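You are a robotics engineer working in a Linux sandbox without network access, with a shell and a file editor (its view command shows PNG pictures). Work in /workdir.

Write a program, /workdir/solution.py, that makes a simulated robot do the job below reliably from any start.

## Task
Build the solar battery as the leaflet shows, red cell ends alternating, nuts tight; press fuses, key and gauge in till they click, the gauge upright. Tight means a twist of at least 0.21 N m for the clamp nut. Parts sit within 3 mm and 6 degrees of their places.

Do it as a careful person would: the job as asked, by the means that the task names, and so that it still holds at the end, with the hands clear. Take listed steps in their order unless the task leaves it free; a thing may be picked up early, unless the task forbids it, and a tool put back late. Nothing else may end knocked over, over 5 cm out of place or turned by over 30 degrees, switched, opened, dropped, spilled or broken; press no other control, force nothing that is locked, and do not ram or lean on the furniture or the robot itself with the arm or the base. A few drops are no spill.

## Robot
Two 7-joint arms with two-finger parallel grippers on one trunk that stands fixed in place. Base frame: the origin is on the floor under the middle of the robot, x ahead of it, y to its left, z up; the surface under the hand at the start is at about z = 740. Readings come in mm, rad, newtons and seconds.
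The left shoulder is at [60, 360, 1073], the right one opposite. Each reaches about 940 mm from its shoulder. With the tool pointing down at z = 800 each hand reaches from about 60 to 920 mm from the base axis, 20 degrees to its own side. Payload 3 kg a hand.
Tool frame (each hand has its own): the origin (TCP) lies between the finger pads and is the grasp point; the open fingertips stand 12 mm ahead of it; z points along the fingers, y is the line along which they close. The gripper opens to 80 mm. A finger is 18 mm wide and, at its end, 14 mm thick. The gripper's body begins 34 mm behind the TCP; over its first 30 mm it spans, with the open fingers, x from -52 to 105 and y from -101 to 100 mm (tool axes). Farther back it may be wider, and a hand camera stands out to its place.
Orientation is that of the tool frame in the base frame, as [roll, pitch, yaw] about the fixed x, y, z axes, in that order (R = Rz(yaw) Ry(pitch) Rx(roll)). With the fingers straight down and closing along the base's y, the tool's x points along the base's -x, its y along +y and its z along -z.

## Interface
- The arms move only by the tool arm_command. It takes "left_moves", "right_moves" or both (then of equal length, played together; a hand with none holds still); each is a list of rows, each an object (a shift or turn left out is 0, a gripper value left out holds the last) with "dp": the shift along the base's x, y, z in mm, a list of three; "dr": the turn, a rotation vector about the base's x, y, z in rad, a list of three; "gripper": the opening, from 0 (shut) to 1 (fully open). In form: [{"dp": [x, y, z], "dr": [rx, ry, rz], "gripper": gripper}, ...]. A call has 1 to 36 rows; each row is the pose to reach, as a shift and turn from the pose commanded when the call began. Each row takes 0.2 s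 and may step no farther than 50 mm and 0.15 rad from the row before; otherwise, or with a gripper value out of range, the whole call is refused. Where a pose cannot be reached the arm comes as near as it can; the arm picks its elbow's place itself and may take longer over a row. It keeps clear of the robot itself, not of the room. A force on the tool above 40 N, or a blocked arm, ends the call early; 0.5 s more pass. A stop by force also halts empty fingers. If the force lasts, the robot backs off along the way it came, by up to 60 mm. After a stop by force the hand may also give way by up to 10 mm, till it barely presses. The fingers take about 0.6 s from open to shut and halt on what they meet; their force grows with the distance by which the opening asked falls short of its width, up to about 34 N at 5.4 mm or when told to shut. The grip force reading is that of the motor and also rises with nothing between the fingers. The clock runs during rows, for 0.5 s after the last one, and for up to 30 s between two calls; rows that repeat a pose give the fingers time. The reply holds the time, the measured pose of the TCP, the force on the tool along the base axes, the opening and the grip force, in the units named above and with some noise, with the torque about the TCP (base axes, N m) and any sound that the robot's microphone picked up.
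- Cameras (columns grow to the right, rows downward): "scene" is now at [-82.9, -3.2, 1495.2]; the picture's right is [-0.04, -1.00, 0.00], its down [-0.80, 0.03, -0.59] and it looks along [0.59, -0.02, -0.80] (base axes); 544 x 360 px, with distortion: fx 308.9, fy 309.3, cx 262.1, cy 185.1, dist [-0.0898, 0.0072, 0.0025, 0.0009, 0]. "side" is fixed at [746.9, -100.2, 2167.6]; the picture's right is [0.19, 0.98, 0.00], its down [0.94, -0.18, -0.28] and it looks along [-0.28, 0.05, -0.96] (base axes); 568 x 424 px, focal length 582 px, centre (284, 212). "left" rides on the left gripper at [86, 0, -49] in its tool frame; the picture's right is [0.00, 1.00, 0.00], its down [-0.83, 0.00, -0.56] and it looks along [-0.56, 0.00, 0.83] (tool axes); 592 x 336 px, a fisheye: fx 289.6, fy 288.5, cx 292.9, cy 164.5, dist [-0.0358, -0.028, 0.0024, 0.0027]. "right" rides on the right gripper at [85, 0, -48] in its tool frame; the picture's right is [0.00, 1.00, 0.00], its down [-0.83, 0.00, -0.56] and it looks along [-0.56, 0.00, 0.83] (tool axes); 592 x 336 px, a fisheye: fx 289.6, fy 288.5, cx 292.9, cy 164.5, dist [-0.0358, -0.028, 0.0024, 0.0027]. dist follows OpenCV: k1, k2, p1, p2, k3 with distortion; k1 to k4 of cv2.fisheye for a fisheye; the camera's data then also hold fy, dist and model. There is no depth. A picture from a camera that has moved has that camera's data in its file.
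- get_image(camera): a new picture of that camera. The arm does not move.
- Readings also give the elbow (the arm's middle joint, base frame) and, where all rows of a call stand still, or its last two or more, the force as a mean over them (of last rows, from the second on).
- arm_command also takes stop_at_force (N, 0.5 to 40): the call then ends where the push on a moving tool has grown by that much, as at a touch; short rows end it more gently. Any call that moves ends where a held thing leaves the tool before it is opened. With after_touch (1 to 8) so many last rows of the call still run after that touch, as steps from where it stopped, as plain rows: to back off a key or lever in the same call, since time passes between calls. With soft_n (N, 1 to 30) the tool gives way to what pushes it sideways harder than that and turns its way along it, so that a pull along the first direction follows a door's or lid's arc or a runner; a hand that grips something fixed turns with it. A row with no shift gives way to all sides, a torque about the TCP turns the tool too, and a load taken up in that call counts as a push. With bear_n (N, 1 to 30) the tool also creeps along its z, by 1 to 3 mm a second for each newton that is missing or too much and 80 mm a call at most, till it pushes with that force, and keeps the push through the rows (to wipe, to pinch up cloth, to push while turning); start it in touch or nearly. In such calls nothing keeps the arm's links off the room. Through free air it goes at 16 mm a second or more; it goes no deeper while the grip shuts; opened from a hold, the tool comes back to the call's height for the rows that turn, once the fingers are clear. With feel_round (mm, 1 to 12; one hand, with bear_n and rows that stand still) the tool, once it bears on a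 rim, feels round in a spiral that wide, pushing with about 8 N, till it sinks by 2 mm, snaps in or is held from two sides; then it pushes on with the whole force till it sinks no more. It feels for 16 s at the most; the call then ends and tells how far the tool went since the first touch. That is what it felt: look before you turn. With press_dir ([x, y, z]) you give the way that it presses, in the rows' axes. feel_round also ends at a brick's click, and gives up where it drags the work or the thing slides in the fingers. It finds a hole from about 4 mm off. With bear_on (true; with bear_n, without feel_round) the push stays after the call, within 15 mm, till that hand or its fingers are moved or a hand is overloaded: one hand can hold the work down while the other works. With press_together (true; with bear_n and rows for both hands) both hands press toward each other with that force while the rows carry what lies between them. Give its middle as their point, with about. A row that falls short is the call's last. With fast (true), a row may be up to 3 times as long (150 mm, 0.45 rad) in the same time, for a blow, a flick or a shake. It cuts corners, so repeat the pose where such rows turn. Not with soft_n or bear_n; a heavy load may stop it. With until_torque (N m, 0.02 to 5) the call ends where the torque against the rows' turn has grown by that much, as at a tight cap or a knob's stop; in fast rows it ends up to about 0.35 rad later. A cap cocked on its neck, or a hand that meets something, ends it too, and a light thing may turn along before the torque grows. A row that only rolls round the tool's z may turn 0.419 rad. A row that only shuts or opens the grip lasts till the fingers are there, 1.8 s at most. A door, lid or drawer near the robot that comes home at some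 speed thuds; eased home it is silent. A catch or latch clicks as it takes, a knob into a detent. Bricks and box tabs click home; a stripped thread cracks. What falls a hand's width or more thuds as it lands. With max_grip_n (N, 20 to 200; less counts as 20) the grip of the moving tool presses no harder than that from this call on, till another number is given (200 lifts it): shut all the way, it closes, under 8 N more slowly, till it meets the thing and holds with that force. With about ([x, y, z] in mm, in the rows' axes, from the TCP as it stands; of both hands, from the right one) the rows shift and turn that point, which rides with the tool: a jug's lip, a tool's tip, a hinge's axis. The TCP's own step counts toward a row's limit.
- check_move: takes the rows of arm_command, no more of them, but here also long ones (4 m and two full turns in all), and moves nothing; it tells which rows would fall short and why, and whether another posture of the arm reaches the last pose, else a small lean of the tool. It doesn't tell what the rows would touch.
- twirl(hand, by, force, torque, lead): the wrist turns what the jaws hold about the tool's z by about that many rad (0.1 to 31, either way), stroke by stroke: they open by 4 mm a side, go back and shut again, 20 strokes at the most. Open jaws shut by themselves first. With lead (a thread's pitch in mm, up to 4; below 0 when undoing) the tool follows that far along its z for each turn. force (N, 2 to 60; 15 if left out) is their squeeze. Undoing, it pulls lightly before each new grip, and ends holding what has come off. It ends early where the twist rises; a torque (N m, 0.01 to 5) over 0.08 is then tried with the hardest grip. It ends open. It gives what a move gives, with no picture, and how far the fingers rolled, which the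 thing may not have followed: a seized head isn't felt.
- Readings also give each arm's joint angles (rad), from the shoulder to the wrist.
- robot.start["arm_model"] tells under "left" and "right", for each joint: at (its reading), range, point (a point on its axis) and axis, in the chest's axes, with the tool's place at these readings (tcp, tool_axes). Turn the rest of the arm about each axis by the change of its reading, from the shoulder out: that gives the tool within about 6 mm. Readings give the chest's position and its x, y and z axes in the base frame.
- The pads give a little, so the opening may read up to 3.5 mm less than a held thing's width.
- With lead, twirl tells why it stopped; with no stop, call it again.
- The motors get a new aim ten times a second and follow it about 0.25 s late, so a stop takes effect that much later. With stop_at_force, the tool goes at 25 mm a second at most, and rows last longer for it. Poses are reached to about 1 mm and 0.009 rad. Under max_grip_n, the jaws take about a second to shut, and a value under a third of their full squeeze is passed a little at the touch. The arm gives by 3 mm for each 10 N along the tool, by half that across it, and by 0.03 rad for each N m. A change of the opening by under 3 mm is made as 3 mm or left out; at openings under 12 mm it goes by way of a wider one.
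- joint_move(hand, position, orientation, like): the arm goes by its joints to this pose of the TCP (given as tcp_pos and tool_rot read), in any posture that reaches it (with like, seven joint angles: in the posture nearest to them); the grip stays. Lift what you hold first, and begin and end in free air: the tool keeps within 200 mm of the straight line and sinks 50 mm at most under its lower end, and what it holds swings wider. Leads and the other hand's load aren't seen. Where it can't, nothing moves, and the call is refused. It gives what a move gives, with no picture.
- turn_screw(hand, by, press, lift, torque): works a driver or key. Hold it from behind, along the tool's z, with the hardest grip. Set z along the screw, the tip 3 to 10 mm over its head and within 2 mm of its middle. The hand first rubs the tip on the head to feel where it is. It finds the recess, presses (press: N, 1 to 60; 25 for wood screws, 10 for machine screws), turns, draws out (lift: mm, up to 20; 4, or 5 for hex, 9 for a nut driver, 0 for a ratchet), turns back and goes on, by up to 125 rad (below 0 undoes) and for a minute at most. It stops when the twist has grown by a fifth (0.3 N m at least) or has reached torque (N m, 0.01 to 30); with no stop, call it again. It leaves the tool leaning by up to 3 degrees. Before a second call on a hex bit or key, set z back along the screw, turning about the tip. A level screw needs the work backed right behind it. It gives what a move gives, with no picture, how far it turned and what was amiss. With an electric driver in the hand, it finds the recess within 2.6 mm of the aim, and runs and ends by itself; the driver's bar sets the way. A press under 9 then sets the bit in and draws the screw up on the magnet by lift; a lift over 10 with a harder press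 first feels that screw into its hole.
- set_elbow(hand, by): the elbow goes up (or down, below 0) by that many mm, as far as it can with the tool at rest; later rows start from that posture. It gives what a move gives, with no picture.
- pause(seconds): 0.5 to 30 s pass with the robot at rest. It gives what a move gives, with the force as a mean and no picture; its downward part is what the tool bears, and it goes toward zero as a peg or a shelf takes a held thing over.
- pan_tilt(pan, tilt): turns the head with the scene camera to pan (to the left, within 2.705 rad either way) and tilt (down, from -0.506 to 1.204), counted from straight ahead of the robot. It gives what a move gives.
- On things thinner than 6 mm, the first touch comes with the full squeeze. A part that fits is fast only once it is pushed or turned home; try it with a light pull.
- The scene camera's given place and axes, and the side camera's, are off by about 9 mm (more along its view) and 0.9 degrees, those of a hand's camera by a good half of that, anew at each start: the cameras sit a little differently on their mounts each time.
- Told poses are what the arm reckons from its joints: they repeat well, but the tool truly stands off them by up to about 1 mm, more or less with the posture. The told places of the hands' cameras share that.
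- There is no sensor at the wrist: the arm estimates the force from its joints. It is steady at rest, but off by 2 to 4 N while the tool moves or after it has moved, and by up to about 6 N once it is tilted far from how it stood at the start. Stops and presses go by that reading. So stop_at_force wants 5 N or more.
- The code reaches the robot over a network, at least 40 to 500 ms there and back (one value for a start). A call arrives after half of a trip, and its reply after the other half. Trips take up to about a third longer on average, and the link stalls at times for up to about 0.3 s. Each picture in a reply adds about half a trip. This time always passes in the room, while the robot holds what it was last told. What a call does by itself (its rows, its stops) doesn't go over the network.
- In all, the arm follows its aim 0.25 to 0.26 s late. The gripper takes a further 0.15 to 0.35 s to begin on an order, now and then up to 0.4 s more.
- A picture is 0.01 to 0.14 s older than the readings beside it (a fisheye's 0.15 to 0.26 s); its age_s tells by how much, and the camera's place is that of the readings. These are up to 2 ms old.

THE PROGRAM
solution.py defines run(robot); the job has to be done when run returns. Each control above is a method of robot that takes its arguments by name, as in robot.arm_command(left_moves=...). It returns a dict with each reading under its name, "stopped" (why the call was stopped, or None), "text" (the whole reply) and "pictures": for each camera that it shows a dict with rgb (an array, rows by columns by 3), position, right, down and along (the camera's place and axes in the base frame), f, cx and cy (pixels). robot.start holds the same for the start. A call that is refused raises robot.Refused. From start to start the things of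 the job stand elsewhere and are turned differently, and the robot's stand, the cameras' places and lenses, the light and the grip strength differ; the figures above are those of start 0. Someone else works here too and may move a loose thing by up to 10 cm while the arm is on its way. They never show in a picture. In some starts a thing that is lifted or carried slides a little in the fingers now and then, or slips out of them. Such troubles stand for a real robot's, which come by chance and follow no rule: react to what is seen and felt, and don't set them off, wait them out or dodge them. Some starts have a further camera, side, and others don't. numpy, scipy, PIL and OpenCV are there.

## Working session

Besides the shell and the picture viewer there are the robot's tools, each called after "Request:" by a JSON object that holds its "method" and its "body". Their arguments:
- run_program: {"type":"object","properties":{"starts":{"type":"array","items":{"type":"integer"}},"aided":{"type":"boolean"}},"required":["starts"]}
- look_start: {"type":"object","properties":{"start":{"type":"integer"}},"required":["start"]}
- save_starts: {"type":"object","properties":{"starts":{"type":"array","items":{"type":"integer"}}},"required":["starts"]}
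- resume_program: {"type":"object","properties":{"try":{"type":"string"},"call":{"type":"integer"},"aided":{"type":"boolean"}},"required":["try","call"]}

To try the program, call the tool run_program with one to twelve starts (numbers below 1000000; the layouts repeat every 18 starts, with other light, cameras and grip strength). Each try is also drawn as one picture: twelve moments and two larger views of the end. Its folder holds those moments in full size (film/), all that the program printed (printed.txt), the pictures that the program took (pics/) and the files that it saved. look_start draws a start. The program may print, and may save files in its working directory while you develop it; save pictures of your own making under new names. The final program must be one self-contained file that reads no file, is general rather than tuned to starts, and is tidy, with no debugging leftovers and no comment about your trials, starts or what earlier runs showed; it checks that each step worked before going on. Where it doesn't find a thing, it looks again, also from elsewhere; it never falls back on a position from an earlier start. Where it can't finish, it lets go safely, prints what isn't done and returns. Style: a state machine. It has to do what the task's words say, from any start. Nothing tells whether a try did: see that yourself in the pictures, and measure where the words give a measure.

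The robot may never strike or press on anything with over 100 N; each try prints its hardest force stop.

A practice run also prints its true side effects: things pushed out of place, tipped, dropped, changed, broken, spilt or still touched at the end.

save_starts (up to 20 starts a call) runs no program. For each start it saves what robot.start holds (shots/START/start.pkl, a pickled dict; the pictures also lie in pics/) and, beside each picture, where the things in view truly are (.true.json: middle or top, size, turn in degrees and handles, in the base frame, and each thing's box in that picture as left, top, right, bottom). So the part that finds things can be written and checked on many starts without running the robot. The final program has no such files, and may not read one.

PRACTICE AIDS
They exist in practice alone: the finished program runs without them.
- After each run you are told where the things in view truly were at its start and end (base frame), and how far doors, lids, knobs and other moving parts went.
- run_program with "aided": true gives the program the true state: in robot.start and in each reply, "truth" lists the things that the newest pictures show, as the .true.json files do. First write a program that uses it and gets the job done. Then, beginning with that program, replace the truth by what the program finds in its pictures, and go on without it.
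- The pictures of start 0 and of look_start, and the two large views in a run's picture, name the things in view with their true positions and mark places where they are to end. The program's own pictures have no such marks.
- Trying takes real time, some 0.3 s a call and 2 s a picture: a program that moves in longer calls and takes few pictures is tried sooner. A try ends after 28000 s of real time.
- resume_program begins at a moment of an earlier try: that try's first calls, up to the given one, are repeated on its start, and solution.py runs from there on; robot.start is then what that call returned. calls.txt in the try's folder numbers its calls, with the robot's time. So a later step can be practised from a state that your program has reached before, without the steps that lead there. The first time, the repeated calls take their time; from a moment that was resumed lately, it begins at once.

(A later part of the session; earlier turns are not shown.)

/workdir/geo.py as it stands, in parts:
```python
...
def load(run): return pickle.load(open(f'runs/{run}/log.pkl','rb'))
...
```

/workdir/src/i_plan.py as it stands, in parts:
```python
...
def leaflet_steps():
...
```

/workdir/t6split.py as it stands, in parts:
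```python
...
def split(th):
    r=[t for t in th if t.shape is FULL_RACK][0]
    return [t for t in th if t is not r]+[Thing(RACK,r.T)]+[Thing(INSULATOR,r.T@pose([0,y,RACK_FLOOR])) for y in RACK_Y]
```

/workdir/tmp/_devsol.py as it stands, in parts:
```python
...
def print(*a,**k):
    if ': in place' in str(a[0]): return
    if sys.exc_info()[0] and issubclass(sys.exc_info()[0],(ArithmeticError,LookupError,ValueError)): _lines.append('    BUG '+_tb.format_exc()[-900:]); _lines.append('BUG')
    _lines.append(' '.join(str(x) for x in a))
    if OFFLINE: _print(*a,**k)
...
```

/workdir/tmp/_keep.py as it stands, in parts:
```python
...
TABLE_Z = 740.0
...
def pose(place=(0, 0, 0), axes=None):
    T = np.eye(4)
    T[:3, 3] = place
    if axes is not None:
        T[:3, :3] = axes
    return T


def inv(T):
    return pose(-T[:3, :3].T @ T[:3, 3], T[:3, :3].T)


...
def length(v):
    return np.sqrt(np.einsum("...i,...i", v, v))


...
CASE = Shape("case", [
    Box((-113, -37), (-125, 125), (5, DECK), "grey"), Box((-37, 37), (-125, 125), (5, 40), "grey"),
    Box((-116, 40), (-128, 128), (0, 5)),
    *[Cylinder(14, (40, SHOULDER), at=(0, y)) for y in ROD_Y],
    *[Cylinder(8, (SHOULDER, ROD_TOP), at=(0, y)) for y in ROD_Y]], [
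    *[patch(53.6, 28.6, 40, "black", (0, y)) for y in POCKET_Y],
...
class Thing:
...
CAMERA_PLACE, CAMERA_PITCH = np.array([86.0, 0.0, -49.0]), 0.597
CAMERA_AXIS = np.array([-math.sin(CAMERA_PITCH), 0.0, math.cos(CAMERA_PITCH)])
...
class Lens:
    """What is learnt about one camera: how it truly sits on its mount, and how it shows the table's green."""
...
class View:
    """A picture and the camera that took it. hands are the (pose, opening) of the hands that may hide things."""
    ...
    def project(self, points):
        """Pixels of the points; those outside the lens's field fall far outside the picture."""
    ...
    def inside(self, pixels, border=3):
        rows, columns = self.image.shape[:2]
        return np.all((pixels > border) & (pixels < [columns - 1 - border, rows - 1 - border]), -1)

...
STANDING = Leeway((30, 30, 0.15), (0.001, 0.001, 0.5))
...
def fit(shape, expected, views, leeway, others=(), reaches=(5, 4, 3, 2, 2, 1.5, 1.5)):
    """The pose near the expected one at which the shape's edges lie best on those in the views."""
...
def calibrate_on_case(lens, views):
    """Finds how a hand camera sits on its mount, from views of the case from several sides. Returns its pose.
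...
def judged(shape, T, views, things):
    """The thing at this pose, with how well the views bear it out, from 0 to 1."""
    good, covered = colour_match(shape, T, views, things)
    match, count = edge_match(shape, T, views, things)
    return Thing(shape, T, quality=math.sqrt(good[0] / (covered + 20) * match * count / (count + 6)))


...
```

```bash
cd /workdir && export OMP_NUM_THREADS=1 OPENBLAS_NUM_THREADS=1; cat verify.sh; cat verify.py; timeout 560 ./verify.sh 034 2>&1 | cut -c1-220
```

```text
#!/bin/bash
export OMP_NUM_THREADS=1 OPENBLAS_NUM_THREADS=1; cd /workdir
ls runs | grep "^$1" | xargs -P2 -n3 python3 verify.py 2>&1 | sort
python3 - <<F
import cv2,glob,numpy as np
a=[cv2.imread(f) for f in sorted(glob.glob('tmp/v_$1*.png'))]; a+=[0*a[0]]*(len(a)%2)
cv2.imwrite('tmp/a.png',np.vstack([np.hstack(a[k:k+2]) for k in range(0,len(a),2)]))
F
"""verify.py RUN...: from a try's saved pictures alone: where the five deck parts sit in the last views, and the dial's turn. Rows go to tmp/v_<run>.png"""
from dev import *
import dev,json
dev.note=lambda *a:None
CAM=pose(CAMERA_PLACE,np.array([[0,1,0],[-math.cos(CAMERA_PITCH),0,-math.sin(CAMERA_PITCH)],CAMERA_AXIS]).T)
def rect(v,T,xs,ys,z):
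    P=np.stack([*np.meshgrid(xs,ys,indexing='ij'),np.full((len(xs),len(ys)),z)],-1)
    return np.clip(v.sample(v.project(apply(T,P))),0,255).astype(np.uint8).copy()
for d in sorted(sum((glob.glob(f'runs/{a}') for a in sys.argv[1:]),[])):
    L={'left':Lens(),'right':Lens()}; V=[]
    for f in sorted((f for f in glob.glob(d+'/pics/*t.json')),key=lambda f:int(os.path.basename(f).split('_')[0])):
        n,cam=os.path.basename(f)[:-5].split('_')
        if cam in L and int(n):
            p=json.load(open(f)); p['rgb']=np.ascontiguousarray(cv2.imread(f[:-5]+'.png')[...,::-1])
            tool=View(p,L[cam]).told@inv(CAM); v=View(p,L[cam],[(tool,80 if len(V)<20 else 50)]); v.n,v.cam=int(n),cam; V.append(v)
    first=next(k for k,v in enumerate(V) if v.cam=='left')
    own={'right':V[:first],'left':[v for v in V[first:first+10] if v.cam=='left']}
    T=[calibrate_on_case(L[c],own[c][-7:]) for c in own][0]; T[2,3]=TABLE_Z; T=fit(CASE,T,own['right']+own['left'],STANDING,reaches=(3,2,1.5))
    steps=leaflet_steps(); built=lambda T:[Thing(s.shape,T@s.place) for s in steps]
    late=V[-14:]; T=fit(CASE,T,late,Leeway((4,4,0.5),(0.002,0.002,0.03)),built(T)); case=Thing(CASE,T); th=built(T); txt=''
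    for k in range(5):
        t=th[k]; o=[case]+[x for x in th if x is not t]
        c=[(judged(t.shape,t.T,[v],o).quality,v) for v in V[len(V)*2//5:] if length(v.eye-t.middle)<330 and v.sees(apply(t.T,t.shape.high*Z)[None],o)[0]]
        vs=[v for q,v in c if q>0.5][-6:] or [v for q,v in sorted(c,key=lambda x:-x[0])[:3]]
        F=fit(t.shape,t.T,vs,Leeway((3,3,3),(0.05,0.05,0.08)),o); e=pose_error(t.shape,F,t.T)
        txt+=f' {t.shape.name.split()[0]} {length(e[:3]):.1f}mm {np.degrees(length(e[3:5] if k==4 else e[3:])):.0f}d q{judged(t.shape,F,vs,o).quality:.2f}'
    g=th[4]; o=[case]+th[:4]
    ring=apply(g.T,19*GAUGE.solids[0].ring(19,5)+26.5*Z)
    c=[v for v in V[20:] if length(v.eye-g.middle)<240 and v.inside(v.project(ring),4).all() and (v.eye-g.middle)[2]>90 and judged(GAUGE,fit(GAUGE,g.T,[v],NEAR,o),[v],o).quality>0.7 and length(pose_error(GAUGE,fit(GAUGE,g.T,[v],NEAR,o),g.T)[:3])<4]
    v=max(c[-4:],key=lambda v:(v.eye-g.middle)[2]/length(v.eye-g.middle)**2); F=fit(GAUGE,g.T,[v],NEAR,o); F=F@pose(axes=rot(Z*(heading(T)-heading(F))))
    turn=np.degrees(wrap(heading(dial_upward(F,[v],o))-heading(T))); u=np.linspace(20,-20,130); dial=rect(v,F,u,u,26.5)
    cv2.line(dial,(65,0),(65,14),(255,0,255),1); cv2.line(dial,(65,116),(65,130),(255,0,255),1)
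    pts=np.array([t.middle for t in th[:5]])+10*Z; s=[v for v in V[len(V)*2//5:] if v.sees(pts,[case]+th[5:]).all() and v.inside(v.project(pts),25).all()]
    w=max(s[-12:],key=lambda v:min((v.eye-p)[2]/length(v.eye-p)**2 for p in pts)) if s else v
    deck=rect(w,T,np.linspace(-45,-115,130),np.linspace(130,-130,480),DECK+10)
    cv2.putText(deck,f'{d[5:]} call {w.n}',(2,12),0,0.42,(255,255,0),1); cv2.putText(dial,f'{turn:.0f}',(2,12),0,0.42,(255,255,0),1)
    cv2.imwrite(f'tmp/v_{d[5:]}.png',np.hstack([deck,dial])[...,::-1]); print(d[5:],txt,f'dial {turn:.0f}d',flush=True)
034_start108  red 0.9mm 1d q0.85 blue 0.2mm 1d q0.83 yellow 0.6mm 2d q0.87 key 0.5mm 0d q0.79 gauge 0.6mm 1d q0.84 dial -0d
034_start109  red 1.2mm 1d q0.86 blue 0.8mm 2d q0.91 yellow 0.6mm 2d q0.91 key 1.1mm 1d q0.82 gauge 0.4mm 1d q0.86 dial 0d
034_start110  red 0.6mm 1d q0.82 blue 0.7mm 1d q0.81 yellow 0.5mm 1d q0.80 key 1.2mm 2d q0.78 gauge 0.1mm 0d q0.84 dial 0d
034_start111  red 0.4mm 1d q0.85 blue 0.5mm 1d q0.87 yellow 0.4mm 2d q0.86 key 1.0mm 1d q0.82 gauge 0.5mm 1d q0.79 dial -0d
034_start112  red 0.3mm 1d q0.77 blue 0.9mm 2d q0.76 yellow 0.8mm 1d q0.76 key 1.5mm 1d q0.77 gauge 1.4mm 1d q0.84 dial -0d
034_start113  red 1.3mm 1d q0.85 blue 0.4mm 1d q0.84 yellow 0.9mm 1d q0.79 key 1.1mm 1d q0.80 gauge 0.8mm 0d q0.76 dial -1d
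034_start114  red 1.2mm 1d q0.84 blue 1.2mm 1d q0.86 yellow 1.4mm 1d q0.86 key 1.0mm 2d q0.85 gauge 1.8mm 0d q0.87 dial 0d
034_start115  red 0.6mm 1d q0.83 blue 0.6mm 1d q0.85 yellow 0.8mm 1d q0.88 key 1.2mm 1d q0.80 gauge 0.4mm 0d q0.80 dial -1d
034_start116  red 0.4mm 1d q0.85 blue 1.0mm 2d q0.80 yellow 0.9mm 0d q0.83 key 0.8mm 1d q0.81 gauge 0.3mm 0d q0.81 dial -0d
034_start117  red 1.3mm 1d q0.85 blue 1.0mm 0d q0.79 yellow 0.6mm 1d q0.86 key 1.5mm 0d q0.82 gauge 0.2mm 2d q0.82 dial 0d
034_start118  red 0.7mm 2d q0.75 blue 0.4mm 1d q0.79 yellow 0.5mm 2d q0.82 key 1.5mm 2d q0.79 gauge 0.4mm 1d q0.86 dial -1d
034_start119  red 0.6mm 1d q0.83 blue 1.0mm 1d q0.86 yellow 1.0mm 1d q0.86 key 1.0mm 1d q0.81 gauge 0.3mm 0d q0.85 dial -1d
```

View /workdir/tmp/a.png

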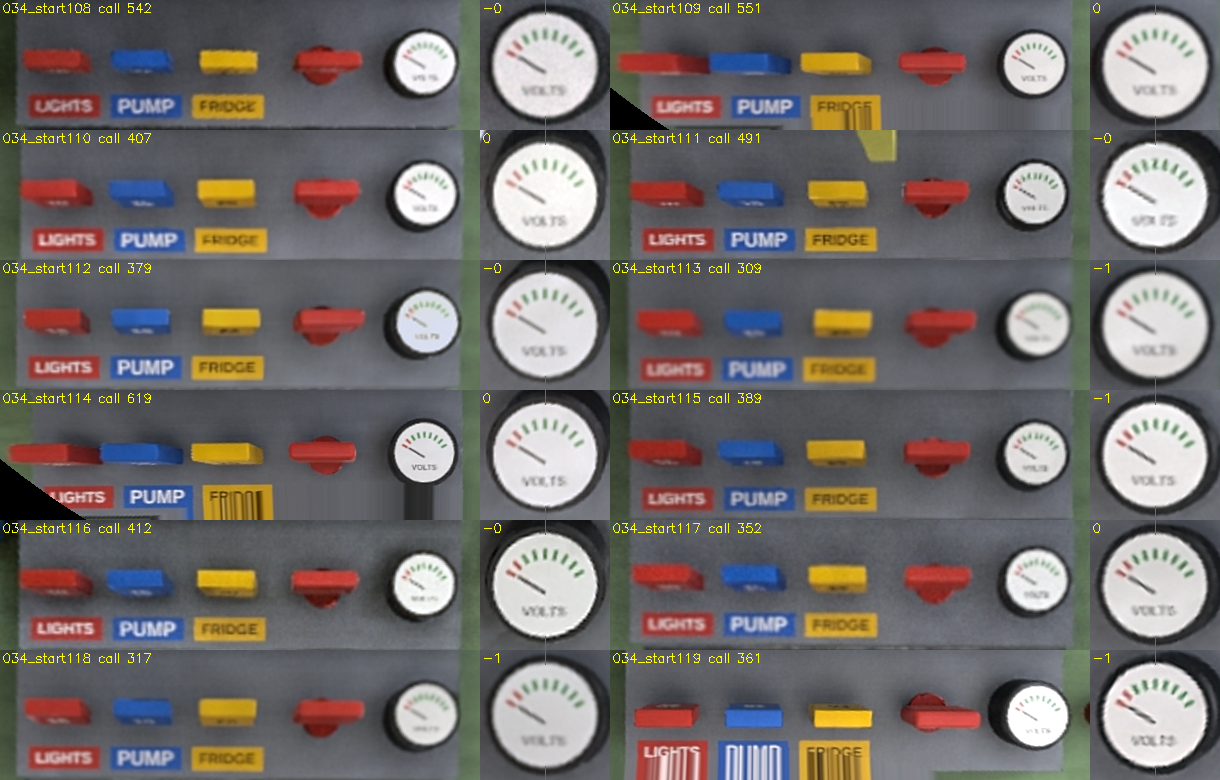

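```bash
cd /workdir && ls runs/034_start112 runs/034_start112/film; tail -5 runs/034_start112/calls.txt | cut -c1-200; ls runs/034_start112/pics | wc -l; du -sh runs; df -h /workdir | tail -1
```

```text
runs/034_start112:
calls.txt
film
film.png
pics
printed.txt
solution.py

runs/034_start112/film:
00_0s.png
01_48s.png
02_103s.png
03_175s.png
04_243s.png
05_383s.png
06_531s.png
07_774s.png
08_903s.png
09_1114s.png
10_1348s.png
11_1641s.png
694 1631.8 s get_image
695 1636.0 s arm_command
696 1637.2 s arm_command
697 1638.9 s joint_move
698 1640.9 s arm_command
490
7.8G	runs
/dev/vda        252G  9.3G   72G  12% /
```

```bash
cd /workdir && export OMP_NUM_THREADS=1 OPENBLAS_NUM_THREADS=1 && cat > verify2.py <<'E'
"""verify2.py RUN...: top of the cells (links, terminals) in the last good view before the pressure plate, and the end"""
from dev import *
import dev,json
dev.note=lambda *a:None
CAM=pose(CAMERA_PLACE,np.array([[0,1,0],[-math.cos(CAMERA_PITCH),0,-math.sin(CAMERA_PITCH)],CAMERA_AXIS]).T)
rows=[]
for d in sorted(sum((glob.glob(f'runs/{a}') for a in sys.argv[1:]),[])):
    L={'left':Lens(),'right':Lens()}; V=[]
    for f in sorted((f for f in glob.glob(d+'/pics/*t.json')),key=lambda f:int(os.path.basename(f).split('_')[0])):
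        n,cam=os.path.basename(f)[:-5].split('_')
        if cam in L and int(n):
            p=json.load(open(f)); p['rgb']=np.ascontiguousarray(cv2.imread(f[:-5]+'.png')[...,::-1])
            tool=View(p,L[cam]).told@inv(CAM); v=View(p,L[cam],[(tool,80 if len(V)<20 else 50)]); v.n,v.cam,v.file=int(n),cam,f[:-5]+'.png'; V.append(v)
    first=next(k for k,v in enumerate(V) if v.cam=='left')
    own={'right':V[:first],'left':[v for v in V[first:first+10] if v.cam=='left']}
    T=[calibrate_on_case(L[c],own[c][-7:]) for c in own][0]; T[2,3]=TABLE_Z; T=fit(CASE,T,own['right']+own['left'],STANDING,reaches=(3,2,1.5))
    steps=leaflet_steps(); th=[Thing(s.shape,T@s.place) for s in steps]; case=Thing(CASE,T); txt=''
    late=[v for v in V[-60:] if length(v.eye-th[13].middle)<300 and v.inside(v.project(np.array([t.middle for t in th[12:17]])),15).all()]
    def q(v,k): o=[case]+[x for x in th[:17] if x is not th[k]]; return judged(th[k].shape,th[k].T,[v],o).quality
    v=max(late,key=lambda v:min(q(v,k) for k in (12,13,14,15,16)))
    print(d[5:],v.n,[round(q(v,k),2) for k in range(12,17)],flush=True)
    px=v.project(np.array([t.middle for t in th[12:17]])).mean(0); im=cv2.imread(v.file)
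    im=cv2.resize(cv2.getRectSubPix(im,(300,200),tuple(map(float,px))),(600,400),interpolation=cv2.INTER_CUBIC); cv2.putText(im,f'{d[5:]} {v.n}',(3,16),0,0.6,(0,255,255),1); rows.append(im)
rows+=[0*rows[0]]*(len(rows)%2); cv2.imwrite('tmp/a.png',np.vstack([np.hstack(rows[k:k+2]) for k in range(0,len(rows),2)]))
E
timeout 500 python3 verify2.py 034_start112 034_start118 034_start108 034_start111
```

```text
034_start108 647 [0.64, 0.64, 0.64, 0.71, 0.72]
034_start111 730 [0.52, 0.51, 0.57, 0.54, 0.61]
034_start112 663 [0.5, 0.39, 0.53, 0.56, 0.59]
034_start118 559 [0.46, 0.53, 0.79, 0.68, 0.67]
```

View /workdir/tmp/a.png

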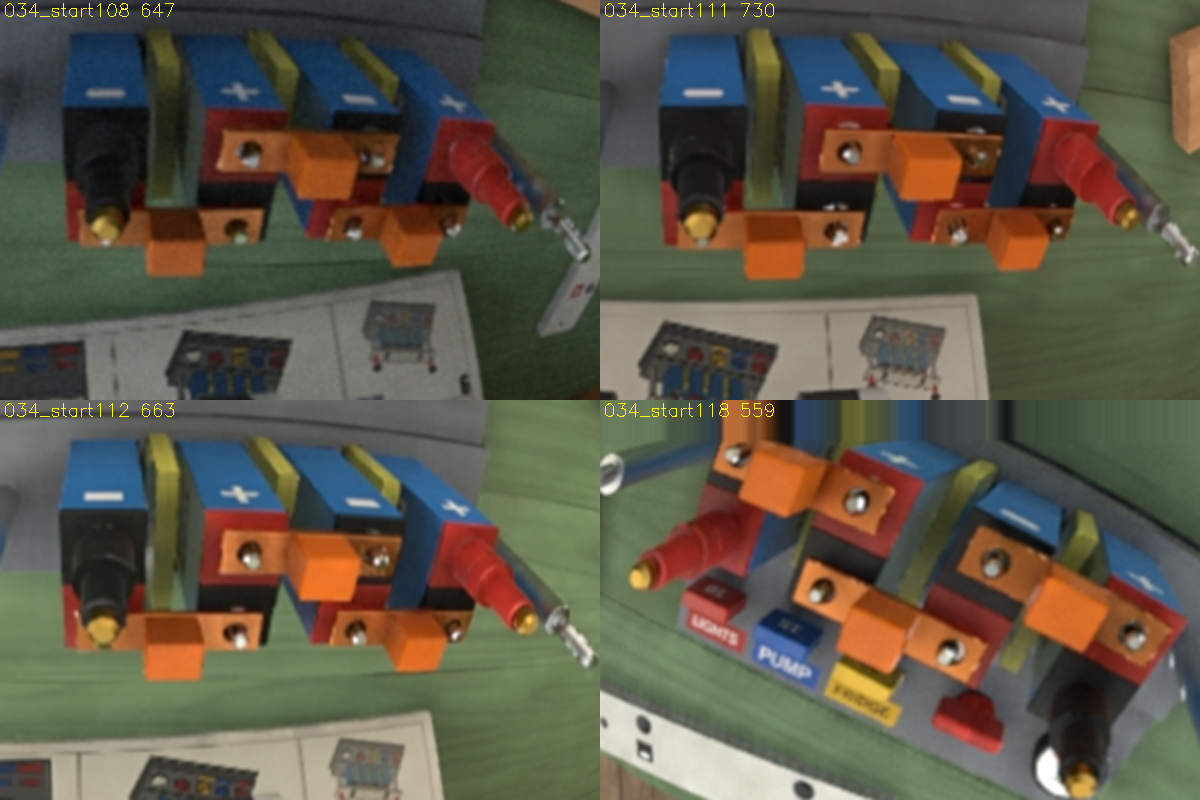

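```bash
cd /workdir; sed -n 1,60p solution.py; grep -nE "start ?[0-9]|trial|run [0-9]|TODO|debug|note\(|open\(|pickle|import" solution.py | cut -c1-140
```

```text
"""Builds the solar battery of the leaflet with two arms and their hand cameras.

Every thing is known by a model of boxes and cylinders. Colour finds a thing, its edges give its pose, and the same
models keep the hands clear. A state machine takes the parts in the leaflet's order and checks each one.
Lengths are in mm, angles in rad; a pose is a 4 x 4 matrix in the robot's base frame.
"""
import itertools
import math
from collections import Counter
from contextlib import suppress
from dataclasses import dataclass, field, replace
from functools import cache, cached_property

import cv2
import numpy as np
from scipy import ndimage
from scipy.optimize import least_squares
from scipy.spatial import ConvexHull, cKDTree
from scipy.spatial.transform import Rotation

TABLE_Z = 740.0
PI = math.pi
X, Y, Z = np.eye(3)
DOWN = np.diag([-1.0, 1.0, -1.0])


class Trouble(Exception):
    """A step did not go as planned; the state machine looks again and tries anew."""


# ---------------------------------------------------------------- geometry

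def rot(vector):
    return cv2.Rodrigues(np.asarray(vector, float))[0]


def rotvec(matrix):
    return Rotation.from_matrix(matrix[:3, :3]).as_rotvec()


def pose(place=(0, 0, 0), axes=None):
    T = np.eye(4)
    T[:3, 3] = place
    if axes is not None:
        T[:3, :3] = axes
    return T


def inv(T):
    return pose(-T[:3, :3].T @ T[:3, 3], T[:3, :3].T)


def apply(T, points):
    return np.asarray(points, float) @ T[:3, :3].T + T[:3, 3]


def shifted(T, by):
    return pose(T[:3, 3] + by, T[:3, :3])


7:import itertools
8:import math
9:from collections import Counter
10:from contextlib import suppress
11:from dataclasses import dataclass, field, replace
12:from functools import cache, cached_property
14:import cv2
15:import numpy as np
16:from scipy import ndimage
17:from scipy.optimize import least_squares
18:from scipy.spatial import ConvexHull, cKDTree
19:from scipy.spatial.transform import Rotation
```

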